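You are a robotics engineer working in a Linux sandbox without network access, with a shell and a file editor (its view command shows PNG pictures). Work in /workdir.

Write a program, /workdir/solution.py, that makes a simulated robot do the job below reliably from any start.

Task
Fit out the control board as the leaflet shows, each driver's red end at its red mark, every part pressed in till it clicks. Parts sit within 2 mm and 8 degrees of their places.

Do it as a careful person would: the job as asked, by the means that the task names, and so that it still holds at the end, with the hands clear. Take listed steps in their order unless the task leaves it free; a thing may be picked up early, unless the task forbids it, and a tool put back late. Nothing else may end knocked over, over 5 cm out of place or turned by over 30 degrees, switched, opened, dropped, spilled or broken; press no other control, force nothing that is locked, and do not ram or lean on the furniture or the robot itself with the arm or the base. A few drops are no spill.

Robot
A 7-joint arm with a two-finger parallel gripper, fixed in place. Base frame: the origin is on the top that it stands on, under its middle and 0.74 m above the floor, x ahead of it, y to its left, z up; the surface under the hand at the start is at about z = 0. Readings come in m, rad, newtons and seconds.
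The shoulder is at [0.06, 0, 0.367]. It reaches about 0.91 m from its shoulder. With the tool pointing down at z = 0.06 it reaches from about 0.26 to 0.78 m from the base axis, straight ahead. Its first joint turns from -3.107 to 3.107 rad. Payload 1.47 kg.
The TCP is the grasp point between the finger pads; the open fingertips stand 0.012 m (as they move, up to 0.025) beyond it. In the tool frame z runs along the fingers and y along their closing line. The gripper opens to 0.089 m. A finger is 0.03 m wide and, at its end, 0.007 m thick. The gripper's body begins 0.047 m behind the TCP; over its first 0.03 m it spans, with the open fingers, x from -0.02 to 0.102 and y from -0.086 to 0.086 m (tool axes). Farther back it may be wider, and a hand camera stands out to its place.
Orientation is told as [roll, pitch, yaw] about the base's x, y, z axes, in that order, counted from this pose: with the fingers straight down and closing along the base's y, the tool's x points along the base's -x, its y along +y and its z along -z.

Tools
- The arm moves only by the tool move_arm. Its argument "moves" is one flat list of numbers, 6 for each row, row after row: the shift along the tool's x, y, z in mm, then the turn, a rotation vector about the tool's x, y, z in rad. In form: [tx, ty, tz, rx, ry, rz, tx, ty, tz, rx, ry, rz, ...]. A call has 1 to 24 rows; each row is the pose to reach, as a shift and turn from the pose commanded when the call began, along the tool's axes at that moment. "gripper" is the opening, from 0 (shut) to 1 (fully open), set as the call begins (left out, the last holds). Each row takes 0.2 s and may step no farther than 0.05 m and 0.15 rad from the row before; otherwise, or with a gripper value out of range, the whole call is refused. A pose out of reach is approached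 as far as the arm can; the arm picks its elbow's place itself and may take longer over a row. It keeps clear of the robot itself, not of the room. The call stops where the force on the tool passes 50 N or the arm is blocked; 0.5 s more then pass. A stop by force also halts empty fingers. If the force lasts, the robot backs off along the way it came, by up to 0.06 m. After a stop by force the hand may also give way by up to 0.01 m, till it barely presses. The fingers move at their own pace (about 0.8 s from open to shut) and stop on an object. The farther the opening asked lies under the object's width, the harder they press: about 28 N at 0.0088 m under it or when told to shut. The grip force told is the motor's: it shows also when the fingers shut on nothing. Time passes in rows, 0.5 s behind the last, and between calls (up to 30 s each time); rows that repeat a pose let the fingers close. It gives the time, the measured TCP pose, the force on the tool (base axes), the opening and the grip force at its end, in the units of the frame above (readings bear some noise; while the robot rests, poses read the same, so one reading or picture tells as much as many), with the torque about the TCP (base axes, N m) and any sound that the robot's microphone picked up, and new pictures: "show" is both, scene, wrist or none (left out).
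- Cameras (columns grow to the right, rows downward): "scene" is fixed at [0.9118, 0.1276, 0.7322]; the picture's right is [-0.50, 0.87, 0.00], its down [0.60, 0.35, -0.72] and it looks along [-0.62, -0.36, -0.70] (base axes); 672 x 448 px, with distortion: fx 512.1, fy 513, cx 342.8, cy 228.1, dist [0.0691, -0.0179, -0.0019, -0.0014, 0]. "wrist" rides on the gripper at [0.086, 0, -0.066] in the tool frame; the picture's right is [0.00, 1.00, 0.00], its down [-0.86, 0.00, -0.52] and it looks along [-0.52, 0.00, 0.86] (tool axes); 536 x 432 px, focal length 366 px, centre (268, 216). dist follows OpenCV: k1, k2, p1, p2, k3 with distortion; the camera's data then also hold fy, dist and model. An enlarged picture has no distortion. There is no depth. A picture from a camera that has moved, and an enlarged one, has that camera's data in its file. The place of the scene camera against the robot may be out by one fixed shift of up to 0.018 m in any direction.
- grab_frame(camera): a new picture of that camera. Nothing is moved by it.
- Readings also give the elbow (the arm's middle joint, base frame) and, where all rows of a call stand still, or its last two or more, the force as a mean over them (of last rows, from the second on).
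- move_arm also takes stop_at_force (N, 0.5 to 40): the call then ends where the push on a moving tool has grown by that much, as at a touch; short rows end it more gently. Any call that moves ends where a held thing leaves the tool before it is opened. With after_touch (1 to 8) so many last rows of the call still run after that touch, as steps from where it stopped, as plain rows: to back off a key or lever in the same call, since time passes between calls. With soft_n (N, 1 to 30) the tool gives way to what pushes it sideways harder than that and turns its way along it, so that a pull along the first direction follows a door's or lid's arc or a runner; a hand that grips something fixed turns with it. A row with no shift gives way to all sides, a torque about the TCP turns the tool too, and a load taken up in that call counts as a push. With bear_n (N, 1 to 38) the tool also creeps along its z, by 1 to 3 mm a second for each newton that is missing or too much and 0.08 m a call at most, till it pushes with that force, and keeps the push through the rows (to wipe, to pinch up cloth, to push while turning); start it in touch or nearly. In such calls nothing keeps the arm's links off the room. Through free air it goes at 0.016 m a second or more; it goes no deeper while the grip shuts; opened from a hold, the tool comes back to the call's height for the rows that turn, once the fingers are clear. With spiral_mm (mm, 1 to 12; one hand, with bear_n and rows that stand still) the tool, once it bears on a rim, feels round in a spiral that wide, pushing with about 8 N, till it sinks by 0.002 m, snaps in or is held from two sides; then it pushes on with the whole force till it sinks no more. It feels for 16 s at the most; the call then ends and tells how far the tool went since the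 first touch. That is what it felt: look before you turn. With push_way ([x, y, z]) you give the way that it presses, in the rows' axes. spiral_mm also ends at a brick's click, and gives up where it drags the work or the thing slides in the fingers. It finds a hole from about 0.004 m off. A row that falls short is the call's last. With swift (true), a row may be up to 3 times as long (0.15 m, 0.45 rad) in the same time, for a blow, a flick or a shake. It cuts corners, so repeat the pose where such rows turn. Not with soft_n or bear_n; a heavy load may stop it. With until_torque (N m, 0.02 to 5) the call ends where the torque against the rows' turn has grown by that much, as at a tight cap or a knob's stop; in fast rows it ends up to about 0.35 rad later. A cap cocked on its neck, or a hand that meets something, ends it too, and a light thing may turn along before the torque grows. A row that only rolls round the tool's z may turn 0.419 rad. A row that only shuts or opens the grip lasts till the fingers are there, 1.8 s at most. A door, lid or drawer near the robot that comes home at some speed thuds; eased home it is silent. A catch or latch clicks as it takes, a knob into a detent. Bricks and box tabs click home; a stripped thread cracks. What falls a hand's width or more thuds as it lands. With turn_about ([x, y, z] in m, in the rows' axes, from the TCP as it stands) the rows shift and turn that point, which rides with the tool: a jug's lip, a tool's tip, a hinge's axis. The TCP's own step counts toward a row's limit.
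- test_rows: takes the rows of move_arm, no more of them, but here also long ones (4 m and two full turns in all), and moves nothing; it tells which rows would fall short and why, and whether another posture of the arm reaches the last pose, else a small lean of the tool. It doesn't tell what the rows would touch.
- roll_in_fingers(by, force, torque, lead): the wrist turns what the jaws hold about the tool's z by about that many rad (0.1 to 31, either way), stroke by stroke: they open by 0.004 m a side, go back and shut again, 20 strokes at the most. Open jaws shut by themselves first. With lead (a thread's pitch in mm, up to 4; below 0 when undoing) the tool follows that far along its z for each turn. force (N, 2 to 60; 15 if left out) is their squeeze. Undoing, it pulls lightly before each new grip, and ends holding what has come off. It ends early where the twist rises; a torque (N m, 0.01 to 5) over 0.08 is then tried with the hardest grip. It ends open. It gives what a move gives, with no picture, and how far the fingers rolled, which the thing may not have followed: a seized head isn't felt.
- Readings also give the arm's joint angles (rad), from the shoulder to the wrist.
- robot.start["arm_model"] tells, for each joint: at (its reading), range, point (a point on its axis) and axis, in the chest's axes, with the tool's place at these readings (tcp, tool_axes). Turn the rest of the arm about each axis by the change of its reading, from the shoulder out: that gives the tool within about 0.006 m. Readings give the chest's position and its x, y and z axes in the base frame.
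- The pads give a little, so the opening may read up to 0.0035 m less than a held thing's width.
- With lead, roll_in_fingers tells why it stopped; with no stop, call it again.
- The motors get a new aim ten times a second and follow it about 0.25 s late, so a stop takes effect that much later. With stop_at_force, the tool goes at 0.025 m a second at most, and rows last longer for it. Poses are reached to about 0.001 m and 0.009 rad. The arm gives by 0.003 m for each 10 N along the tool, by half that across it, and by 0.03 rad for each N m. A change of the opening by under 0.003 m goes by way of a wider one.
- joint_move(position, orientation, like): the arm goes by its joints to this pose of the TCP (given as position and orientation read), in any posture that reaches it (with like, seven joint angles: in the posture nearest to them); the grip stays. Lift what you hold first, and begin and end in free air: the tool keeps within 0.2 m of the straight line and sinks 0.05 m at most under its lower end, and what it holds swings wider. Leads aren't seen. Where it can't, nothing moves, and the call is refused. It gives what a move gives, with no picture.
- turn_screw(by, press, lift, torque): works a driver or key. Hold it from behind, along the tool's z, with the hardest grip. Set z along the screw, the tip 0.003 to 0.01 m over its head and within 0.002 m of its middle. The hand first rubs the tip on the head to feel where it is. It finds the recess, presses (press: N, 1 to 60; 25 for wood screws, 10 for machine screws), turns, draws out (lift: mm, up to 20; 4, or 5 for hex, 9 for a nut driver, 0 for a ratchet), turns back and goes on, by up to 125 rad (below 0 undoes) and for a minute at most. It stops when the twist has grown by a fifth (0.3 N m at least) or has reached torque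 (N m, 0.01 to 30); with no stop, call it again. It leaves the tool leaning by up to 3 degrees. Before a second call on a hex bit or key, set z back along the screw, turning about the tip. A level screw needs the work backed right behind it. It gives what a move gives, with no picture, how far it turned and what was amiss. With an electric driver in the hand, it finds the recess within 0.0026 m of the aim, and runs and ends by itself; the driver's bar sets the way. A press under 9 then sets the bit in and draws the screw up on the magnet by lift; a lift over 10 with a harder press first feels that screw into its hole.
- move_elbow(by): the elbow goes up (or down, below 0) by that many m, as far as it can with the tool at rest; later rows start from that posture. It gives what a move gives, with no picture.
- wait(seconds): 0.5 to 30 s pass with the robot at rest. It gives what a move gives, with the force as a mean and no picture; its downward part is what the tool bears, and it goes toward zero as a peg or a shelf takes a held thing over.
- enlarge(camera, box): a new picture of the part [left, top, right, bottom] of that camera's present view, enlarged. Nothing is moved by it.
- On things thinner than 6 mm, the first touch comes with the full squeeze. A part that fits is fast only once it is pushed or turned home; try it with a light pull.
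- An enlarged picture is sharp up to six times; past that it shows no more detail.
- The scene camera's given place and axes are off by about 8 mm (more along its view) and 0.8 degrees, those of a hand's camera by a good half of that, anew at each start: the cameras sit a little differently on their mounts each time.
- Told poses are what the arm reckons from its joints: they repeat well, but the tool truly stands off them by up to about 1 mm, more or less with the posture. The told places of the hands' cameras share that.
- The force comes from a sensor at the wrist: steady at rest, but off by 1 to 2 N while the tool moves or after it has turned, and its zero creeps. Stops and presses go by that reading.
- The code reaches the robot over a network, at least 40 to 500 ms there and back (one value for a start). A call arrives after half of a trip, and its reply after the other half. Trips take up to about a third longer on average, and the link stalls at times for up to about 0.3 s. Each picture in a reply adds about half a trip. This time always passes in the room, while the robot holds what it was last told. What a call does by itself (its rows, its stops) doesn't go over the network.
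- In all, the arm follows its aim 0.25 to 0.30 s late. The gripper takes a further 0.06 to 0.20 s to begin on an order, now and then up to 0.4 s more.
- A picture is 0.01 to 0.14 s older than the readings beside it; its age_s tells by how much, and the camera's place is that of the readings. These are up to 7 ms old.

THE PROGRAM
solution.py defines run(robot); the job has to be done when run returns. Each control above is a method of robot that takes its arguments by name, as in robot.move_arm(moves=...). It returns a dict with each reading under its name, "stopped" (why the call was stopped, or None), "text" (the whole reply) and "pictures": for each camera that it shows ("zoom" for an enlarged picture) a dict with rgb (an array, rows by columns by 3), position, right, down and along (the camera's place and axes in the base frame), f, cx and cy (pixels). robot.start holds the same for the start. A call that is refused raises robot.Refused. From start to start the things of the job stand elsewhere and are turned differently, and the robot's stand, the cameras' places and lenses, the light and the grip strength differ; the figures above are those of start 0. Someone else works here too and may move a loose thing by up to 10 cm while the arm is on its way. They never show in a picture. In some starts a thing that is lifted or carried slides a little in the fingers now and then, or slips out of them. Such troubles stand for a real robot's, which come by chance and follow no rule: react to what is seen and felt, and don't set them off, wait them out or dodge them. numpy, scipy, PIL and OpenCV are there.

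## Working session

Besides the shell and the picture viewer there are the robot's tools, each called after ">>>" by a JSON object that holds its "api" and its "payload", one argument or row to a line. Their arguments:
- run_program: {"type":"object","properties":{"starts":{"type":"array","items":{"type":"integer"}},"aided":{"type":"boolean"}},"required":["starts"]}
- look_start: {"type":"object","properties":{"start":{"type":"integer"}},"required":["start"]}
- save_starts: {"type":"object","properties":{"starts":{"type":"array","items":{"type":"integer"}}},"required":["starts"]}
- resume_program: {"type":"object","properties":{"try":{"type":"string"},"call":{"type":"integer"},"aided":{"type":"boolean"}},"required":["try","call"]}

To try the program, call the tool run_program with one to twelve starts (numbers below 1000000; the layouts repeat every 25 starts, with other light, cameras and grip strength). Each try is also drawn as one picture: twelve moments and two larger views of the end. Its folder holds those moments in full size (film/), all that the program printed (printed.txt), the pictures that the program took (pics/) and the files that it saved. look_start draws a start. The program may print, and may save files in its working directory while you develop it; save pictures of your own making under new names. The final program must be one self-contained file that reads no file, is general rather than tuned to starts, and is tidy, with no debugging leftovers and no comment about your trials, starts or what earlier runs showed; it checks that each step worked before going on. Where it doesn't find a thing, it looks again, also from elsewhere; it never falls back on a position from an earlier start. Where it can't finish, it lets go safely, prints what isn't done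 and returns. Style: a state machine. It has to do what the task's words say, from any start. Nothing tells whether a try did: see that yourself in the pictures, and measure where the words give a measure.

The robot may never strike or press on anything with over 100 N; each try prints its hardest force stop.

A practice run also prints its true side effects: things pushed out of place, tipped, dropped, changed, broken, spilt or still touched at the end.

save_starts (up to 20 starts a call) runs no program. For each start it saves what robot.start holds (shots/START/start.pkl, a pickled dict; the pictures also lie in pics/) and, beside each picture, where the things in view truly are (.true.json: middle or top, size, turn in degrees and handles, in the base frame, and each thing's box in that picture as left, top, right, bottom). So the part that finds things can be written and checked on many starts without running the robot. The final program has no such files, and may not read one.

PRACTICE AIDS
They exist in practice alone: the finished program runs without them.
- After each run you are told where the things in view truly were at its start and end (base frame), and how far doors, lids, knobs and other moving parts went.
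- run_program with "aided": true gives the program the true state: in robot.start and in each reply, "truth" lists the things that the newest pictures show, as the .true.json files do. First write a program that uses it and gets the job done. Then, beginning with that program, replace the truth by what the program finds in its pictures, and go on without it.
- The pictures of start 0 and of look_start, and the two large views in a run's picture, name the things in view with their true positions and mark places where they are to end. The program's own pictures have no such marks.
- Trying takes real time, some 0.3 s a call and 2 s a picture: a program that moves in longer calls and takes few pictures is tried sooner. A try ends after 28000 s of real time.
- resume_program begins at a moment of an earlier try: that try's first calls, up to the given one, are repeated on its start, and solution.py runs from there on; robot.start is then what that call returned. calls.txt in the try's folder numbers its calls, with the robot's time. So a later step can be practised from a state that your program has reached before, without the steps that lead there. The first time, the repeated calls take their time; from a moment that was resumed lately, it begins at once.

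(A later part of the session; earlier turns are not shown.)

```bash
cd /workdir && cat src/10_geometry.py src/20_models.py
```

```text
import functools
import itertools
import math

import cv2
import numpy as np
from scipy.optimize import least_squares
from scipy.spatial import ConvexHull
from scipy.spatial.transform import Rotation

# ----------------------------------------------------------------------------
# Geometry. Lengths are in mm, angles in rad, poses are 4 x 4 matrices.
# ----------------------------------------------------------------------------

EX, EY, EZ = np.eye(3)
DEG = math.pi / 180


def pose(rotation=None, position=(0, 0, 0)):
    T = np.eye(4)
    if rotation is not None:
        T[:3, :3] = rotation
    T[:3, 3] = position
    return T


def inverse(T):
    return pose(T[:3, :3].T, -T[:3, :3].T @ T[:3, 3])


def apply(T, points):
    return np.asarray(points, float) @ T[:3, :3].T + T[:3, 3]


def turn(vector):
    return cv2.Rodrigues(np.asarray(vector, float))[0]


def rotvec(R):
    return Rotation.from_matrix(R).as_rotvec()


def unit(v):
    return v / np.maximum(np.linalg.norm(v, axis=-1, keepdims=True), 1e-12)


def wrap(angle):
    return (angle + math.pi) % (2 * math.pi) - math.pi


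def shifted(T, shift):
    return pose(T[:3, :3], T[:3, 3] + shift)


def nudged(T, twist):
    """T shifted by twist[:3] and turned about its own origin by twist[3:]."""
    return pose(turn(twist[3:]) @ T[:3, :3], T[:3, 3] + twist[:3])


def difference(A, B):
    """The twist that takes B to A."""
    return np.r_[A[:3, 3] - B[:3, 3], rotvec(A[:3, :3] @ B[:3, :3].T)]


def flat_pose(x, y, yaw, z=0.0):
    return pose(turn(EZ * yaw), (x, y, z))


def aligning(a, b):
    """The least turn that takes the direction a to b."""
    axis = np.cross(a, b)
    if np.linalg.norm(axis) < 1e-6:
        axis = 1e-6 * np.cross(a, np.eye(3)[np.abs(a).argmin()])
    return turn(unit(axis) * math.acos(np.clip(a @ b, -1, 1)))


def heading(v):
    return math.atan2(v[1], v[0])


def box(material, x, y, z, bevel=0.0):
    """A box by its extents; a single number stands for a size about zero."""
    spans = [(-s / 2, s / 2) if np.isscalar(s) else s for s in (x, y, z)]
    return material, [s[0] for s in spans], [s[1] for s in spans], bevel


def span(middle, size):
    return middle - size / 2, middle + size / 2


CORNERS = np.array(list(itertools.product((0, 1), repeat=3)))


class Shape:
    """A rigid thing made of coloured boxes, with points sampled on their edges."""

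    def __init__(self, boxes, spacing=1.0):
        self.boxes = boxes
        self.material = np.array([MATERIALS.index(b[0]) for b in boxes])
        self.lo = np.array([b[1] for b in boxes], float)
        self.hi = np.array([b[2] for b in boxes], float)
        self.bevel = np.array([b[3] for b in boxes], float)
        self.corners = self.lo[:, None] + CORNERS * (self.hi - self.lo)[:, None]
        self.low, self.high = self.lo.min(0), self.hi.max(0)
        self.middle = (self.low + self.high) / 2
        self.radius = np.linalg.norm(self.high - self.low) / 2
        rows = []
        for k, axis, s, t in itertools.product(range(len(boxes)), range(3), (0, 1), (0, 1)):
            length = self.hi[k, axis] - self.lo[k, axis]
            usable = length - 2 * self.bevel[k] - 0.5
            if usable < 0.1:
                continue
            count = max(1, round(usable / spacing))
            for share in 0.5 + ((np.arange(count) + 0.5) / count - 0.5) * usable / length:
                rows.append((k, axis, s, t, share))
        self.edge_rows = rows = np.array(rows)
        self.edge_box, axis = rows[:, 0].astype(int), rows[:, 1].astype(int)
        self.along = np.eye(3)[axis]
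        first, second = np.eye(3)[(axis + 1) % 3], np.eye(3)[(axis + 2) % 3]
        self.side1, self.side2 = first * (2 * rows[:, 2:3] - 1), second * (2 * rows[:, 3:4] - 1)
        self.share = first * rows[:, 2:3] + second * rows[:, 3:4] + self.along * rows[:, 4:5]
        self.edge = self.lo[self.edge_box] + self.share * (self.hi - self.lo)[self.edge_box]

    def cast(self, origin, rays, shrink=0.0):
        """For each ray: where it first meets a box (in ray lengths), the box, the face's axis."""
        inv = (1 / np.where(np.abs(rays) < 1e-9, 1e-9, rays)).astype(np.float32)
        inset = np.minimum(shrink, 0.45 * (self.hi - self.lo))
        lo, hi = (self.lo + inset - origin).astype(np.float32), (self.hi - inset - origin).astype(np.float32)
        enter, leave = [], None
        for axis in range(3):
            a, b = inv[:, axis, None] * lo[:, axis], inv[:, axis, None] * hi[:, axis]
            enter.append(np.minimum(a, b))
            leave = np.maximum(a, b) if leave is None else np.minimum(leave, np.maximum(a, b))
        depth = np.maximum(np.maximum(enter[0], enter[1]), enter[2])
        depth[(depth > leave) | (leave < 0)] = np.inf
        hit, index = depth.argmin(1), np.arange(len(rays))
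        return depth[index, hit], hit, np.argmax([e[index, hit] for e in enter], axis=0)



class Solid:
    """Oriented boxes for keeping things apart. Each box wants a berth of its own."""

    def __init__(self, middle, axes, half, berth):
        self.middle, self.axes, self.half, self.berth = middle, axes, half, berth

    @classmethod
    def of(cls, boxes, berth=0.0):
        lo, hi = (np.array([b[k] for b in boxes], float) for k in (1, 2))
        return cls((lo + hi) / 2, np.tile(np.eye(3), (len(lo), 1, 1)), (hi - lo) / 2, berth + np.zeros(len(lo)))

    @classmethod
    def joined(cls, solids):
        return cls(*(np.concatenate(x) for x in zip(*((s.middle, s.axes, s.half, s.berth) for s in solids))))

    def at(self, T):
        return Solid(apply(T, self.middle), T[:3, :3] @ self.axes, self.half, self.berth)

    def distances(self, points):
        """From each point to each box, less the box's berth."""
        local = points @ self.axes.transpose(1, 0, 2).reshape(3, -1)
        local = local.reshape(*points.shape[:-1], -1, 3) - np.einsum("ni,nij->nj", self.middle, self.axes)
        return np.linalg.norm(np.maximum(np.abs(local) - self.half, 0), axis=-1) - self.berth

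    def clearance(self, poses, other, enough=3.0):
        """For each of the poses: the room that is left between this solid, put there, and the other."""
        middle = self.middle @ poses[:, :3, :3].transpose(0, 2, 1) + poses[:, None, :3, 3]
        reach = np.linalg.norm(self.half, axis=1) + self.berth + enough
        k, a, b = np.nonzero(other.distances(middle) < reach[:, None])
        gaps = box_gaps(middle[k, a], poses[k, :3, :3] @ self.axes[a], self.half[a],
                        other.middle[b], other.axes[b], other.half[b]) - self.berth[a] - other.berth[b]
        room = np.full(len(poses), enough)
        np.minimum.at(room, k, gaps)
        return room


def box_gaps(middle_a, axes_a, half_a, middle_b, axes_b, half_b):
    """The widest gap along any separating axis, for pairs of boxes; below 0 where they overlap."""
    R = axes_a.transpose(0, 2, 1) @ axes_b
    t, size = np.einsum("nij,ni->nj", axes_a, middle_b - middle_a), np.abs(R)
    faces_a = np.abs(t) - half_a - np.einsum("njk,nk->nj", size, half_b)
    faces_b = np.abs(np.einsum("nj,njk->nk", t, R)) - half_b - np.einsum("nj,njk->nk", half_a, size)
    i, j = [1, 2, 0], [2, 0, 1]
    edges = (np.abs(t[:, j, None] * R[:, i] - t[:, i, None] * R[:, j])
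             - half_a[:, i, None] * size[:, j] - half_a[:, j, None] * size[:, i]
             - half_b[:, None, i] * size[:, :, j] - half_b[:, None, j] * size[:, :, i])
    edges = np.where(size < 0.999, edges / np.sqrt(np.maximum(1 - R ** 2, 1e-6)), -np.inf)
    return np.maximum(np.maximum(faces_a, faces_b).max(1), edges.max((1, 2)))

# ----------------------------------------------------------------------------
# The things: their looks and measures.
# ----------------------------------------------------------------------------

# Hue and its tolerance (degrees), range of saturation, range of brightness,
# all after the picture has been balanced on the table top.
LOOKS = {
    "none": (0, 400, 9, 9, 9, 9),
    "blue": (220, 19, 0.45, 9, 0.04, 9),
    "gold": (38, 18, 0.52, 9, 0.08, 9),
    "red": (2, 14, 0.45, 9, 0.10, 9),
    "yellow": (47, 11, 0.55, 9, 0.15, 9),
    "green": (122, 23, 0.34, 9, 0.10, 9),
    "orange": (24, 12, 0.58, 9, 0.12, 9),
    "purple": (278, 28, 0.30, 9, 0.08, 9),
    "teal": (193, 13, 0.40, 9, 0.06, 9),
    "pcb": (125, 45, 0.24, 9, -9, 0.50),
    "white": (0, 400, -9, 0.25, 0.58, 9),
    "black": (0, 400, -9, 0.32, -9, 0.30),
    "metal": (0, 400, -9, 0.45, -9, 9),
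    "grey": (0, 400, -9, 0.10, 0.15, 9),
    "paper": (25, 38, -9, 0.30, 0.35, 9),
    "hole": (0, 400, -9, 9, -9, 0.10),
}
MATERIALS = list(LOOKS)
LOOK_TABLE = np.array(list(LOOKS.values()), np.float32)
COLOURED = LOOK_TABLE[:, 1] < 30
TABLE_COLOUR = np.array([0.47, 0.50, 0.41], np.float32)
FILM = 0.02   # the thickness given to prints and labels


class Kind:
    """A sort of thing: what it looks like, and the room that it takes."""

    def __init__(self, name, boxes, solid=None, berth=0.8, spacing=1.0):
        self.name, self.shape = name, Shape(boxes, spacing)
        self.solid = Solid.of(solid or [b for b in boxes if min(np.subtract(b[2], b[1])) > 2 * FILM], berth)
        self.colours = tuple(m for m in dict.fromkeys(self.shape.material) if COLOURED[m])


class PartKind(Kind):
    """A part for the board. Its frame lies in the face that meets the socket, z up.

    handles: (number of a box of the solid, axis along which the fingers close, cost of using it).
    """

    def __init__(self, name, boxes, solid, handles, symmetric=False):
        super().__init__(name, boxes, solid, spacing=0.7)
        self.handles, self.symmetric = handles, symmetric
        self.points = self.shape.corners.reshape(-1, 3)
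        self.foot = -self.shape.low[2]   # how far it reaches into its socket
        volumes = np.prod(self.shape.hi - self.shape.lo, axis=1)
        self.centroid = np.average((self.shape.lo + self.shape.hi) / 2, axis=0, weights=volumes)
        self.rests = []   # (pose on a level top, angle by which it may be tipped), upright first
        for down in sorted(np.unique(ConvexHull(self.points).equations[:, :3].round(3), axis=0), key=lambda n: n[2]):
            R = aligning(unit(down), -EZ)
            points, centroid = self.points @ R.T, R @ self.centroid
            floor = points[:, 2].min()
            outline = cv2.convexHull(points[points[:, 2] < floor + 0.1, :2].astype(np.float32))
            margin = cv2.pointPolygonTest(outline, tuple(centroid[:2]), True)
            if margin > 0.3 and all(R[2] @ other[2, :3] < 0.997 for other, _ in self.rests):
                self.rests.append((pose(R, (*-centroid[:2], -floor)), math.atan2(margin, centroid[2] - floor)))

    def lowest(self, T):
        return apply(T, self.points)[:, 2].min()


def driver(name, sink, pcb):
    boxes = [box(sink, 11.0, (-8.6, 5.35), (4.1, 6.0)),
             box(pcb, 15.2, (-10.15, 6.6), (2.5, 4.1), 0.15), box("red", 15.2, (6.6, 10.15), (2.5, 4.1), 0.15)]
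    boxes += [box(sink, 11.0, span(-1.63 + (k - 2.5) * 2.59, 1.0), (6.0, 17.2), 0.1) for k in range(6)]
    for x in (-6.35, 6.35):
        boxes.append(box("black", span(x, 2.5), 20.3, (0, 2.5), 0.15))
        boxes += [box("gold", span(x, 0.72), span((k - 3.5) * 2.54, 0.72), (-6.1, 0)) for k in range(8)]
    solid = [box(sink, 11.0, (-8.6, 5.35), (4.1, 17.2)), box(pcb, 15.2, 20.3, (0, 4.1)),
             box("gold", 13.4, 18.5, (-6.1, 0))]
    return PartKind(name, boxes, solid, [(0, 0, 0.0), (0, 1, 0.1), (1, 0, 0.5), (1, 1, 0.5)])


def fuse(name, colour):
    boxes = [box(colour, 18.95, 4.33, (0, 10.0), 0.4), box(colour, 18.95, 5.27, (10.0, 12.2), 0.4),
             box("metal", span(-4.62, 5.2), 0.7, (-6.5, 0)), box("metal", span(4.62, 5.2), 0.7, (-6.5, 0))]
    solid = [box(colour, 18.95, 4.6, (0, 12.2)), box("metal", 14.5, 0.7, (-6.5, 0))]
    return PartKind(name, boxes, solid, [(0, 0, 0.0), (0, 1, 0.0)], symmetric=True)


def plug(name, poles):
    half = 1.5 + 2.54 * poles
    boxes = [box("green", 2 * half, (-8.08, 6.97), (0, 12.0), 0.6),
             box("green", (1.04 - half, half - 3.8), 5.92, (-7.45, 0), 0.3),
             box("green", (half - 1.68, half - 0.19), (0.9, 3.1), (-7.45, 0), 0.3)]
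    solid = list(boxes)
    for x in (np.arange(poles) - (poles - 1) / 2) * 5.08:
        boxes.append(box("black", span(x, 3.3), span(1.1, 4.5), (12.0, 12.0 + FILM)))
        boxes.append(box("metal", span(x, 3.2), (-8.08 - FILM, -8.08), span(7.0, 3.2)))
    return PartKind(name, boxes, solid, [(0, 0, 0.0), (0, 1, 0.0)])


def relay():
    boxes = [box("orange", 29.0, 13.0, (0, 16.5), 0.6), box("metal", span(-8.0, 0.8), 6.3, (-6.5, 0)),
             box("metal", span(7.0, 6.3), 0.8, (-6.5, 0))]
    return PartKind("relay", boxes, list(boxes), [(0, 1, 0.0), (0, 0, 0.2)])


def stick():
    boxes = [box("purple", 18.0, 9.0, (0, 34.0), 1.8), box("metal", 12.0, 4.5, (-10.0, 0))]
    return PartKind("stick", boxes, boxes, [(0, 1, 0.0), (0, 0, 0.2)], symmetric=True)


AXIS_DRIVER, EXTRUDER_DRIVER = driver("axis driver", "blue", "white"), driver("extruder driver", "gold", "black")
RED_FUSE, YELLOW_FUSE = fuse("red fuse", "red"), fuse("yellow fuse", "yellow")
NARROW_PLUG, WIDE_PLUG = plug("narrow plug", 2), plug("wide plug", 4)
RELAY, STICK = relay(), stick()
PART_KINDS = (AXIS_DRIVER, EXTRUDER_DRIVER, RED_FUSE, YELLOW_FUSE, NARROW_PLUG, WIDE_PLUG, RELAY, STICK)

# The board's frame lies on the table under its middle: x from socket X to E1, y toward the red marks.
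PCB_TOP = 10.8


class Socket:
    """A place on the board: the part that it takes, and the pose that the part has in it."""

    def __init__(self, name, kind, x, y, size, material, holes):
        self.name, self.kind, top = name, kind, PCB_TOP + size[2]
        self.seat = pose(position=(x, y, top))
        self.boxes = [box(material, span(x, size[0]), span(y, size[1]), (PCB_TOP, top))]
        self.boxes += [box("hole", span(x + dx, wide), span(y + dy, deep), (top, top + FILM))
                       for dx, dy, wide, deep in holes]


def driver_socket(name, kind, x):
    return Socket(name, kind, x, 26.8, (18.1, 24.1, 8.3), "black", [(dx, 0, 2.35, 20.0) for dx in (-6.35, 6.35)])


def fuse_socket(name, kind, x):
    return Socket(name, kind, x, -5.86, (22.1, 9.25, 9.9), "black", [(0, 0, 16.0, 2.0)])


def plug_socket(name, kind, x):
    half = kind.shape.high[0]
    return Socket(name, kind, x, -35.74, (2 * half + 4.3, 11.13, 10.96), "green",
                  [(-1.39, 0, 2 * half - 3.32, 7.17), (half - 0.88, 1.8, 2.85, 3.4)])


# In the order of the leaflet's steps.
SOCKETS = (
    driver_socket("X", AXIS_DRIVER, -58), driver_socket("Y", AXIS_DRIVER, -29), driver_socket("Z", AXIS_DRIVER, 0),
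    driver_socket("E0", EXTRUDER_DRIVER, 29), driver_socket("E1", EXTRUDER_DRIVER, 58),
    fuse_socket("20 A", YELLOW_FUSE, -24), fuse_socket("10 A", RED_FUSE, -58),
    plug_socket("HOT END", NARROW_PLUG, -16), plug_socket("FAN", NARROW_PLUG, 17),
    plug_socket("24 V IN", WIDE_PLUG, -55),
    Socket("RELAY", RELAY, 55, -34.73, (31.1, 15.0, 7.9), "black", [(-7.9, 0, 2.2, 8.0), (7.0, 0, 8.0, 2.2)]),
    Socket("USB", STICK, 58, -9.72, (16.1, 8.9, 12.9), "metal", [(0, 0, 13.5, 6.0)]),
)


def board():
    def label(colour, x, y):
        return box(colour, span(x, 18.1), y, (PCB_TOP, PCB_TOP + FILM))

    rim = (0, PCB_TOP + 1.1)
    boxes = [box("pcb", 162.8, 106.8, (0, PCB_TOP)), box("black", span(16, 14), span(-5.9, 14), (0, PCB_TOP + 1.5))]
    boxes += [b for socket in SOCKETS for b in socket.boxes]
    for k, x in enumerate(range(-58, 59, 29)):
        boxes += [label("blue" if k < 3 else "yellow", x, (7.55, 14.75)), label("red", x, (38.85, 45.0))]
    boxes += [label("red", -58, (-18.36, -11.19)), label("yellow", -24, (-18.36, -11.19))]
    for side in (-1, 1):
        boxes += [box("teal", 172, span(side * 55.7, 4.6), rim, 0.7), box("teal", span(side * 83.7, 4.6), 106.8, rim, 0.7),
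                  box("teal", span(side * 97, 22), 23.8, (0, 4.3), 0.7)]
    solid = [b for b in boxes if min(np.subtract(b[2], b[1])) > 2 * FILM]
    solid += [box("metal", span(x, 7), span(48.5, 7), (0, PCB_TOP + 11)) for x in (-43.5, -14.5, 14.5, 43.5)]
    solid += [box("metal", span(x, 11), 11, (0, 8)) for x in (-99, 99)]
    solid += [box("metal", span(x, 6), span(y, 6), (0, PCB_TOP + 2.5)) for x in (-75, 75) for y in (-47, 47)]
    solid += [box("metal", span(32, 10), span(-5.9, 5), (0, PCB_TOP + 4))]
    return Kind("board", boxes, solid, spacing=1.5)


BOARD = board()
RACK_TOP = 15.0
RACK = Kind("rack", [box("grey", 160, 38, (0, RACK_TOP))], spacing=2.0)

# The leaflet's frame lies in the middle of its foot, z up its face, which leans back.
LEAFLET_LEAN = pose(turn(-EX * 26.8 * DEG))
LEAFLET = Kind("leaflet", [box("paper", 420, (0, 1), (0, 297))], [box("paper", 420, (0, 170), (0, 297))],
               berth=5.0, spacing=6.0)

# What tells a thing from above: a material at some height, in rectangles (weight, x, y) that add up.
FOOTPRINTS = {
    BOARD: ("teal", PCB_TOP, [(-0.3, 200, 144), (1.3, 174, 118), (-1.15, 158, 102), (0.6, (86, 108), 24),
                              (0.6, (-108, -86), 24)]),
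    RACK: ("grey", RACK_TOP, [(-0.6, 180, 58), (1.6, 160, 38)]),
    LEAFLET: ("paper", 0.0, [(-0.7, 480, 40), (1.7, 420, (0, 20))]),
}

# In the base frame: the robot's own plate, foot, column and pole.
STAND = Kind("stand", [box("black", (-125, 150), (-140, 215), (72, 102)), box("grey", span(60, 150), 150, (0, 72)),
                       box("white", span(60, 104), 104, (102, 330)), box("black", span(-80, 60), span(150, 60), (0, 1200))],
             berth=4.0, spacing=50.0)

# In the board's frame: the part of the bench that belongs to this job. The arm stays inside FENCE.
WORK_AREA = np.array([[-430, -300], [520, 300]])
FENCE = Kind("fence", [box("none", 3000, (390, 500), (0, 1500)), box("none", (610, 700), 3000, (0, 1500))], spacing=1e3)


def fingertip(opening):
    """How far the fingertips stand beyond the TCP; they swing on an arc."""
    return 25.2 - 55 + math.sqrt(55 ** 2 - min(opening / 2 - 8.5, 36) ** 2)


@functools.lru_cache(maxsize=None)
def hand(opening):
    """The gripper with its camera, in the tool's frame."""
    inner, tip = opening / 2, fingertip(opening)
    fingers, berths = [], []
    for side in (-1, 1):
        for x, outer, z, berth in ((30, 6, (-38, 0), 0.0), (17, 15, (-45, -6), 0.0), (26, 24, (-72, -38), 1.0),
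                                   (14, 52, (-95, -53), 1.5)):
            fingers.append(box("black", x, sorted((side * inner, side * (inner + outer))), np.add(z, tip)))
            berths.append(berth)
    body = [box("white", 50, 102, (-80, -46)), box("white", 76, 104, (-200, -80)), box("black", (-57, -30), 35, (-115, -75)),
            box("black", (70, 92), 28, (-84, -52)), box("black", (90, 103), 28, (-84, -59)),
            box("black", (30, 80), 14, (-128, -70))]
    return Kind("hand", fingers, fingers + body, berth=np.r_[berths, [2.5] * len(body)], spacing=100.0)
```

```bash
cd /workdir && cat src/30_vision.py src/40_arm.py
```

```text
# ----------------------------------------------------------------------------
# Vision: pictures, and fitting the shapes to them.
# ----------------------------------------------------------------------------


def ramp(x, width):
    return np.clip(0.5 + x / width, 0, 1)


def likeness(hsv, material):
    """How much pixels look like a material (an index, or an array of them), from 0 to 1."""
    hue, spread, s0, s1, v0, v1 = np.moveaxis(LOOK_TABLE[material], -1, 0)
    h, s, v = np.moveaxis(hsv, -1, 0)
    return (ramp(spread - np.abs((h - hue + 180) % 360 - 180), 8) * ramp(np.minimum(s - s0, s1 - s), 0.12)
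            * ramp(v - v0, 0.06) * ramp(v1 - v, 0.12))


def to_hsv(image):
    return cv2.cvtColor(np.maximum(image, 1e-3), cv2.COLOR_RGB2HSV)


def first_hit(things, eye, rays):
    """How far, in its own lengths, each ray goes before it meets one of the things."""
    depth, directions = np.full(len(rays), np.inf), unit(rays)
    for thing in things:
        shape, offset = thing.kind.shape, thing.middle - eye
        near = np.flatnonzero(offset @ offset - np.maximum(directions @ offset, 0) ** 2 < shape.radius ** 2)
        if len(near):
            hits = shape.cast(apply(inverse(thing.T), eye), rays[near] @ thing.T[:3, :3])[0]
            depth[near] = np.minimum(depth[near], hits)
    return depth


class View:
    """A picture with the pose of its camera (x right, y down, z ahead)."""

    def __init__(self, picture, correction=None, gains=1.0):
        self.rgb, self.gains = picture["rgb"], gains
        self.height, self.width = self.rgb.shape[:2]
        u, _, vt = np.linalg.svd(np.column_stack([picture[k] for k in ("right", "down", "along")]))
        self.told = pose(u @ vt, 1000 * np.asarray(picture["position"]))
        self.T = self.told if correction is None else self.told @ correction
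        self.f, self.centre = picture["f"], np.array([picture["cx"], picture["cy"]]) - 0.5
        self.tool = self.told @ inverse(CAMERA)
        self.hiding = []   # known things that may hide others
        self.blurred = {}

    @property
    def eye(self):
        return self.T[:3, 3]

    def image(self, blur=0.7):
        if blur not in self.blurred:
            self.blurred[blur] = cv2.GaussianBlur(self.rgb * np.float32(self.gains / 255), (0, 0), blur)
        return self.blurred[blur]

    def sample(self, uv, blur=0.7):
        uv = uv.astype(np.float32)
        return cv2.remap(self.image(blur), uv[..., 0], uv[..., 1], cv2.INTER_LINEAR, borderMode=cv2.BORDER_REPLICATE)

    def project(self, points):
        local = (points - self.eye) @ self.T[:3, :3]
        return self.centre + self.f * local[..., :2] / np.maximum(local[..., 2:], 1.0)

    def rays(self, uv):
        xy = (uv - self.centre) / self.f
        return np.concatenate([xy, np.ones_like(xy[..., :1])], -1) @ self.T[:3, :3].T

    def on_level(self, uv, z):
        rays = self.rays(np.asarray(uv, float))
        return self.eye + rays * ((z - self.eye[2]) / np.minimum(rays[..., 2:], -1e-3))

    def shows(self, uv, margin=0):
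        return ((uv >= margin) & (uv <= [self.width - 1 - margin, self.height - 1 - margin])).all(-1)

    def scale_at(self, point):
        """Pixels to the mm."""
        return self.f / max((point - self.eye) @ self.T[:3, 2], 1.0)

    def hidden_from(self, rays):
        """How far along each ray a known thing begins to hide the rest."""
        return first_hit(self.hiding, self.eye, rays)

    def sees(self, points, margin=0):
        """Which of the points are in the picture and not behind a known thing."""
        seen = self.shows(self.project(points), margin)
        seen[seen] = self.hidden_from(points[seen] - self.eye) > 1
        return seen


class Edges:
    """The edge points of a shape that a view should show, and where the picture has them."""

    def __init__(self, shape, T, view, limit=500):
        self.view, self.shape = view, shape
        eye = apply(inverse(T), view.eye)
        sight = unit(eye - shape.edge)
        facing1, facing2 = (sight * shape.side1).sum(1) > 0, (sight * shape.side2).sum(1) > 0
        index = np.flatnonzero((facing1 | facing2) & view.shows(view.project(apply(T, shape.edge)), 4))
        if len(index) > 2 * limit:
            index = index[np.linspace(0, len(index) - 1, 2 * limit).astype(int)]
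        index = index[shape.cast(eye, shape.edge[index] - eye, 0.03)[0] > 1]
        index = index[view.hidden_from(apply(T, shape.edge[index]) - view.eye) > 1]
        points, outward = shape.edge[index], shape.side1[index] + shape.side2[index]
        across = unit(np.cross(shape.along[index], sight[index]))
        across *= np.where((across * outward).sum(1) < 0, -1, 1)[:, None]
        step = across * 1.5 / view.scale_at(T[:3, 3])
        faces = []
        for side in (-step, step):
            depth, hit, axis = shape.cast(eye, points + side - eye)
            faces.append(np.where(np.isfinite(depth), 3 * shape.material[hit] + axis, 0))
        keep = faces[0] != faces[1]
        crease = (facing1 & facing2)[index, None]
        self.rounding = (np.where(crease, unit(outward), across) - outward)[keep]
        self.index, self.across = index[keep], across[keep]
        self.inner, self.outer = faces[0][keep] // 3, faces[1][keep] // 3
        self.points = points[keep] + self.rounding * shape.bevel[shape.edge_box[self.index], None]

    def search(self, T, reach):
        """Look across each edge, up to reach mm to both sides, for the best step of colour."""
        view, rows = self.view, np.arange(len(self.index))
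        uv = view.project(apply(T, self.points))
        tangent = unit(view.project(apply(T, self.points + 0.1 * self.shape.along[self.index])) - uv)
        normal = tangent[:, ::-1] * [-1, 1]
        normal *= np.sign(((view.project(apply(T, self.points + 0.1 * self.across)) - uv) * normal).sum(1))[:, None]
        self.reach = max(reach * view.scale_at(T[:3, 3]), 1.5)
        pitch = 0.5 if self.reach < 7 else 1.0
        offsets = pitch * np.arange(-math.ceil(self.reach / pitch) - 5, math.ceil(self.reach / pitch) + 6)
        line = uv[:, None] + offsets[:, None] * normal[:, None]
        profile = sum(view.sample(line + k * tangent[:, None]) for k in (-1.5, 0, 1.5)) / 3
        slope = np.linalg.norm(profile[:, 2:] - profile[:, :-2], axis=2)[:, 3:-3] / (2 * pitch)
        hsv = to_hsv(profile)
        inside = likeness(hsv, self.inner[:, None]) - likeness(hsv, self.outer[:, None])
        agreement = np.clip(inside[:, :-10] - inside[:, 10:], -0.2, 1)
        peak = slope[:, 1:-1] * (slope[:, 1:-1] >= np.maximum(slope[:, 2:], slope[:, :-2]))
        offsets = offsets[5:-5]
        merit = np.sqrt(peak) * (0.3 + agreement) * np.exp(-(offsets / self.reach) ** 2)
        best = merit.argmax(1)
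        a, b, c = (slope[rows, best + k] for k in range(3))
        self.miss = offsets[best] + pitch * np.clip(0.5 * (a - c) / np.minimum(a - 2 * b + c, -1e-9), -0.5, 0.5)
        self.found, self.normal = uv + self.miss[:, None] * normal, normal
        self.strength = np.clip(peak[rows, best] / 0.012 - 0.4, 0, 1)
        self.weight = self.strength * (0.25 + 0.75 * np.maximum(agreement[rows, best], 0))
        self.weight *= np.where(self.inner == self.outer, 0.5, 1)

    def linearised(self, T):
        """Residuals in pixels, and their derivatives by a twist of the shape."""
        view, points = self.view, apply(T, self.points)
        local = (points - view.eye) @ view.T[:3, :3]
        xy = local[:, :2] / local[:, 2:]
        gradient = (np.c_[self.normal, -(self.normal * xy).sum(1)] * view.f / local[:, 2:]) @ view.T[:3, :3].T
        residual = ((view.centre + view.f * xy - self.found) * self.normal).sum(1)
        return residual, np.c_[gradient, np.cross(points - T[:3, 3], gradient)]


def stiffness(shift, twist, axes=None):
    """The weight matrix of a prior with these standard deviations (along the given axes)."""
    axes = np.kron(np.eye(2), np.eye(3) if axes is None else axes)
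    return axes @ np.diag(1 / np.r_[np.broadcast_to(shift, 3), np.broadcast_to(twist, 3)] ** 2) @ axes.T


def fit_edges(shape, T, views, prior, reaches, anchor=None, limit=500):
    """Move a shape till its edges lie on those in the views. Gives the pose, its weight matrix
    and the share of the edges that were found in place."""
    anchor = T if anchor is None else anchor
    weight, support = prior, 0.0
    for reach in reaches:
        sets = [e for e in (Edges(shape, T, view, limit) for view in views) if len(e.index) > 5]
        if not sets:
            break
        for edges in sets:
            edges.search(T, reach)
        residual, jacobian = (np.concatenate(x) for x in zip(*(e.linearised(T) for e in sets)))
        trust = np.concatenate([e.weight for e in sets])
        scale = np.concatenate([np.full(len(e.index), max(e.reach / 4, 0.5)) for e in sets])
        offset, step = difference(T, anchor), np.zeros(6)
        for widen in (3, 2, 1.5, 1, 1, 1):
            w = 0.1 * trust / ((widen * scale) ** 2 + (residual + jacobian @ step) ** 2)
            weight = (jacobian.T * w) @ jacobian + prior
            step = -np.linalg.solve(weight, (jacobian.T * w) @ residual + prior @ offset)
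        T = nudged(T, step)
        counts = np.concatenate([np.where(e.inner == e.outer, 0.3, 1) for e in sets])
        close = np.exp(-((residual + jacobian @ step) / np.maximum(2 * scale, 1.5)) ** 2)
        support = np.average(close * np.concatenate([e.strength for e in sets]), weights=counts)
    return T, weight, support


class Patch:
    """A square of a view about a point, resampled, for comparing areas of colour with a shape."""

    def __init__(self, view, middle, radius, cell):
        self.view, self.middle, self.cell = view, middle, cell
        self.pitch = cell * view.scale_at(middle)
        steps = np.arange(-round(radius / cell), round(radius / cell) + 1) * self.pitch
        self.uv = view.project(middle) + np.stack(np.meshgrid(steps, steps), -1)
        self.hsv = to_hsv(view.sample(self.uv, max(0.7, round(0.8 * self.pitch) / 2)))
        self.rays = view.rays(self.uv)
        self.hidden = view.hidden_from(self.rays.reshape(-1, 3)).reshape(self.uv.shape[:2])
        self.usable = view.shows(self.uv) & (self.hidden > (middle - view.eye) @ view.T[:3, 2])
        self.maps = {}

    def likeness(self, material):
        if material not in self.maps:
            self.maps[material] = likeness(self.hsv, material)
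        return self.maps[material]

    def draw(self, shape, T):
        """The materials that the shape would show: a window of the patch, and its labels."""
        cells = (self.view.project(apply(T, shape.corners.reshape(-1, 3))) - self.uv[0, 0]) / self.pitch
        x0, y0 = np.clip(np.floor(cells.min(0)), 0, len(self.uv) - 1).astype(int)
        x1, y1 = np.clip(np.ceil(cells.max(0)), 0, len(self.uv) - 1).astype(int) + 1
        window = np.s_[y0:y1, x0:x1]
        depth, hit, _ = shape.cast(apply(inverse(T), self.view.eye), self.rays[window].reshape(-1, 3) @ T[:3, :3])
        seen = np.isfinite(depth) & (depth < self.hidden[window].ravel())
        return window, np.where(seen, shape.material[hit], 0).reshape(y1 - y0, x1 - x0)

    def gain(self, material, colours):
        """What each cell speaks for showing this material rather than the background."""
        key = (material, colours)
        if key not in self.maps:
            claimed = np.max([self.likeness(c) for c in colours], axis=0)
            own = self.likeness(material)
            if COLOURED[material]:
                gain = own + claimed - 1
            elif MATERIALS[material] == "metal":
                gain = 0 * own
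            else:
                gain = 0.6 * own * (1 - claimed) - 0.3
            self.maps[key] = (gain * self.usable).astype(np.float32)
        return self.maps[key]

    def slide(self, shape, T, colours):
        """Slide the shape over the patch to where it suits best. Gives its merit and pose."""
        window, labels = self.draw(shape, T)
        total = sum(cv2.matchTemplate(self.gain(m, colours), (labels == m).astype(np.float32), cv2.TM_CCORR)
                    for m in set(shape.material))
        _, merit, _, (x, y) = cv2.minMaxLoc(total)
        shift = self.view.T[:3, :2] @ [x - window[1].start, y - window[0].start] * self.cell
        return merit * self.cell ** 2, shifted(T, shift)

    def compare(self, shape, T, colours):
        """The merit of a pose (mm^2), and how well the area of the shape's own colour is matched (0 to 1)."""
        window, labels = self.draw(shape, T)
        merit = sum(self.gain(m, colours)[window][labels == m].sum() for m in set(shape.material))
        own = ((labels == colours[0]) & self.usable[window]).astype(np.uint8)
        near = cv2.dilate(np.pad(own, 6), np.ones((13, 13), np.uint8)) > 0
        seen = np.pad(self.likeness(colours[0]) * self.usable, 6)
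        seen = seen[window[0].start:window[0].stop + 12, window[1].start:window[1].stop + 12]
        other = np.pad((labels != colours[0]) & (labels > 0), 6)
        common = (seen * np.pad(own, 6)).sum()
        return merit * self.cell ** 2, common / max(own.sum() + (seen * (near & ~other)).sum() - common, 1)



def find_footprints(kind, views, centre, reach, yaws, cell=3.0):
    """Places where the views, laid flat, show the footprint of a kind: (score, pose), the best first."""
    material, level, rectangles = FOOTPRINTS[kind]
    steps = np.arange(-reach, reach + 1, cell)
    grid = np.stack([*np.meshgrid(steps + centre[0], steps + centre[1]), np.full((len(steps),) * 2, level)], -1)
    total, count = np.zeros((2, len(steps), len(steps)), np.float32)
    for view in views:
        seen = view.sees(grid, 2)
        total += seen * (2 * likeness(to_hsv(view.sample(view.project(grid), 1.0)), MATERIALS.index(material)) - 1)
        count += seen
    evidence = total / np.maximum(count, 1)
    spans = [(weight, *box(material, x, y, 0)[1:3]) for weight, x, y in rectangles]
    size = round(max(np.linalg.norm(np.maximum(np.abs(lo), np.abs(hi))) for _, lo, hi in spans) / cell)
    offsets = np.stack(np.meshgrid(*[np.arange(-size, size + 1) * cell] * 2), -1)
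    scores = []
    for yaw in yaws:
        local = offsets @ turn(EZ * yaw)[:2, :2]
        template = sum(weight * ramp(np.minimum(local - lo[:2], hi[:2] - local).min(-1), cell) for weight, lo, hi in spans)
        template /= np.abs(template).sum()
        scores.append(cv2.filter2D(evidence, -1, template.astype(np.float32), borderType=cv2.BORDER_CONSTANT))
    best, which = np.max(scores, 0), np.argmax(scores, 0)
    peaks = np.argwhere(best >= cv2.dilate(best, np.ones((9, 9), np.uint8)))
    peaks = sorted(map(tuple, peaks), key=lambda p: -best[p])[:12]
    return [(best[p], flat_pose(*grid[p][:2], yaws[which[p]])) for p in peaks]


def distinct(candidates, count, apart):
    """The best of these (merit, pose) whose orientations lie apart."""
    kept = []
    for merit, T in sorted(candidates, key=lambda c: -c[0]):
        if all(np.sum(T[:3, :3] * other[:3, :3]) < 1 + 2 * math.cos(apart) for _, other in kept):
            kept.append((merit, T))
            if len(kept) == count:
                break
    return kept


class Match:
    """A pose of a part that has been fitted to a view, and how well it suits."""

    def __init__(self, kind, T, view, prior, reaches, anchor=None, limit=500, patch=None):
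        self.kind = kind
        self.T, self.weight, self.support = fit_edges(kind.shape, T, [view], prior, reaches, anchor, limit)
        patch = patch or Patch(view, apply(self.T, kind.shape.middle), kind.shape.radius + 3, 0.3)
        self.area, self.overlap = patch.compare(kind.shape, self.T, kind.colours)
        self.quality = self.overlap * (0.5 + 0.5 * self.support)
        self.merit = self.area + 150 * self.support


def recognise(kind, view, middle, orientations):
    """The pose, near a point and near one of the orientations, in which a part suits the view best."""
    shape = kind.shape
    coarse, fine = (Patch(view, middle, shape.radius + 11, cell) for cell in (0.8, 0.35))
    tries = [coarse.slide(shape, pose(R, middle - R @ shape.middle), kind.colours) for R in orientations]
    prior = stiffness((1.5, 1.5, 5.0), 0.12, view.T[:3, :3])
    rough = [Match(kind, T, view, prior, (1.5, 0.8), limit=120, patch=fine) for _, T in distinct(tries, 12, 0.3)]
    best = distinct([(m.merit, m.T) for m in rough], 4, 0.2)
    return max((Match(kind, T, view, prior, (1.0, 0.6, 0.35), patch=fine) for _, T in best), key=lambda m: m.merit)

# ----------------------------------------------------------------------------
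# The arm.
# ----------------------------------------------------------------------------

FINGERS_DOWN = np.diag([-1.0, 1.0, -1.0])
CAMERA_TILT = 0.544
CAMERA = pose(np.column_stack([EY, (-math.cos(CAMERA_TILT), 0, -math.sin(CAMERA_TILT)),
                               (-math.sin(CAMERA_TILT), 0, math.cos(CAMERA_TILT))]), (86.2, 0, -65.1))
WIDEST = 88.9
GIVE = 0.3   # mm that the arm yields for each N along the tool


class Kinematics:
    """Joint angles to poses and back, for many at once."""

    LEVER = 200.0   # mm that count as much as one rad
    LINK_BALLS = ((2, 4, 75.0, 1), (4, 5, 56.0, 6), (5, 7, 50.0, 2))   # from joint, to joint, radius, count

    def __init__(self, start):
        model = start["arm_model"]
        chest = pose(np.array(start["chest axes"]).T, 1000 * np.array(start["chest position"]))
        self.rest, self.limits = np.array(model["at"]), np.array(model["range"]).T + [[0.15], [-0.15]]
        self.limits[0, 3], self.limits[1, 3] = 0.62, self.limits[1, 3] + 0.1
        self.axes = unit(np.array(model["axis"]) @ chest[:3, :3].T)
        self.points = apply(chest, 1000 * np.array(model["point"]))
        self.tool = chest @ pose(np.array(model["tool_axes"]).T, 1000 * np.array(model["tcp"]))
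        self.tool[:3, :3] = turn(rotvec(self.tool[:3, :3]))

    def forward(self, joints):
        """The tool's poses, and the joints' points and axes."""
        R, t, points, axes = np.eye(3), np.zeros((len(joints), 3)), [], []
        for axis, point, angle in zip(self.axes, self.points, (joints - self.rest).T):
            K = np.cross(np.eye(3), axis)
            points.append(R @ point + t)
            R = R @ (np.eye(3) + np.sin(angle)[:, None, None] * K + (1 - np.cos(angle))[:, None, None] * (K @ K))
            t = points[-1] - R @ point
            axes.append(R @ axis)
        poses = np.tile(np.eye(4), (len(joints), 1, 1))
        poses[:, :3, :3], poses[:, :3, 3] = R, t
        return poses @ self.tool, np.stack(points, 1), np.stack(axes, 1)

    def balls(self, joints):
        """Balls that cover the elbow, the forearm and the wrist: their middles and radii."""
        points = self.forward(joints)[1]
        middles = [points[:, a - 1] + share * (points[:, b - 1] - points[:, a - 1])
                   for a, b, _, count in self.LINK_BALLS for share in np.arange(1, count + 1) / count]
        return np.stack(middles, 1), np.concatenate([[radius] * count for _, _, radius, count in self.LINK_BALLS])

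    def inverse(self, goals, near=None):
        """Joint angles for the goals, with the elbow up or else near a given posture, and how
        awkward each is (infinite if it is out of reach)."""
        joints = np.zeros((len(goals), 7))
        if near is None:
            wrist = goals[:, :3, 3] - 240 * goals[:, :3, 2] - self.points[0]
            joints[:] = (0, 0.4, 0, 1.8, 0, 0.9, 0)
            joints[:, 0] = np.arctan2(wrist[:, 1], wrist[:, 0])
            miss = rotvec(goals[:, :3, :3].transpose(0, 2, 1) @ self.forward(joints)[0][:, :3, :3])
            joints[:, 6] = wrap(-miss[:, 2])
            liked, liking = np.zeros(7), np.array([0, 0, 60, 0, 8, 0, 0])
        else:
            joints[:] = liked = near
            liking = np.full(7, 10)
        for step in range(28):
            poses, points, axes = self.forward(joints)
            miss = np.c_[goals[:, :3, 3] - poses[:, :3, 3],
                         self.LEVER * rotvec(goals[:, :3, :3] @ poses[:, :3, :3].transpose(0, 2, 1))]
            jacobian = np.concatenate([np.cross(axes, poses[:, None, :3, 3] - points), self.LEVER * axes], 2)
            beyond = joints - np.clip(joints, *self.limits)
            if near is None and step < 14:
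                joints[:, 6], beyond[:, 6] = wrap(joints[:, 6]), 0
            barrier, damping = 3000.0 * (beyond != 0), 4000.0 * 0.7 ** step + 20
            normal = jacobian @ jacobian.transpose(0, 2, 1) + np.eye(7) * (liking + barrier + damping)[:, None]
            pull = (jacobian @ miss[..., None])[..., 0] - liking * (joints - liked) - barrier * beyond
            change = np.linalg.solve(normal, pull[..., None])[..., 0]
            joints += change / np.maximum(np.abs(change).max(1, keepdims=True) / 0.5, 1)
        ease = np.linalg.svd(jacobian, compute_uv=False)[:, -1]
        awkward = np.abs(joints[:, 2]) + 0.2 * np.abs(joints[:, 4]) + 15 / np.maximum(ease, 1)
        reached = (np.linalg.norm(miss, axis=1) < 1.5) & (np.abs(beyond).max(1) < 0.05) & (ease > 10)
        return joints, np.where(reached, awkward, np.inf)


class Trouble(Exception):
    """A step did not work."""


class Arm:
    """The robot's controls, in this program's units."""

    def __init__(self, robot):
        self.robot, self.kinematics = robot, Kinematics(robot.start)
        self.note(robot.start)
        self.aim = self.tool   # the commanded pose
        self.asked = WIDEST    # the commanded opening

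    def note(self, reply):
        R = Rotation.from_euler("xyz", reply["orientation"]).as_matrix() @ FINGERS_DOWN
        self.tool = pose(R, 1000 * np.array(reply["position"]))
        self.joints, self.opening = np.array(reply["joint angles"]), 1000 * reply["gripper_width"]
        self.force, self.stopped, self.text = np.array(reply["ft_force"]), reply["stopped"], reply["text"]

    def rows(self, poses):
        local = [inverse(self.aim) @ T for T in poses]
        return [float(x) for T in local for x in np.r_[T[:3, 3], rotvec(T[:3, :3])]]

    def slide(self, *goals, step=20.0, **options):
        """Go through the goals in straight lines, step mm to a row. Tells whether it got there."""
        path = [self.aim]
        for goal in goals:
            start, twist = path[-1], difference(goal, path[-1])
            count = math.ceil(max(np.linalg.norm(twist[:3]) / step, np.linalg.norm(twist[3:]) / 0.08, 1e-3))
            path += [nudged(start, twist * (k + 1) / count) for k in range(count)]
        for first in range(1, len(path), 24):
            piece = path[first:first + 24]
            self.note(self.robot.move_arm(moves=self.rows(piece), **options))
            if self.stopped:
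                self.aim = self.reached_on(path[first - 1:first + 24])
                return False
            self.aim = piece[-1]
        if np.linalg.norm(self.aim[:3, 3] - self.tool[:3, 3]) > 3 + 1.5 * GIVE * np.linalg.norm(self.force):
            self.aim = self.tool
            return False
        return True

    def reached_on(self, path):
        """The place on a path that the tool has come to."""
        fine = [nudged(a, difference(b, a) * share) for a, b in zip(path, path[1:]) for share in np.linspace(0, 1, 11)]
        nearest = min(fine, key=lambda T: np.linalg.norm(T[:3, 3] - self.tool[:3, 3]))
        return nearest if np.linalg.norm(nearest[:3, 3] - self.tool[:3, 3]) < 2.5 else self.tool

    def swing(self, goal, joints):
        """Go by the joints. Tells whether the robot took the order."""
        angles = Rotation.from_matrix(goal[:3, :3] @ FINGERS_DOWN).as_euler("xyz")
        try:
            self.note(self.robot.joint_move(position=(goal[:3, 3] / 1000).tolist(), orientation=angles.tolist(),
                                            like=joints.tolist()))
        except self.robot.Refused:
            return False
        self.aim = self.tool if self.stopped else goal
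        if self.stopped or np.linalg.norm(goal[:3, 3] - self.tool[:3, 3]) > 6:
            raise Trouble(f"the arm did not get through ({self.stopped})")
        return True

    def grip(self, opening):
        if abs(opening - self.asked) > 0.5:
            self.asked = min(opening, WIDEST)
            self.note(self.robot.move_arm(moves=[0.0] * 18, gripper=self.asked / WIDEST))
            for _ in range(3):
                before = self.opening
                if abs(before - self.asked) < 1.0:
                    break
                self.rest()
                if abs(self.opening - before) < 0.5:
                    break

    def rest(self):
        self.note(self.robot.wait(seconds=0.5))
```

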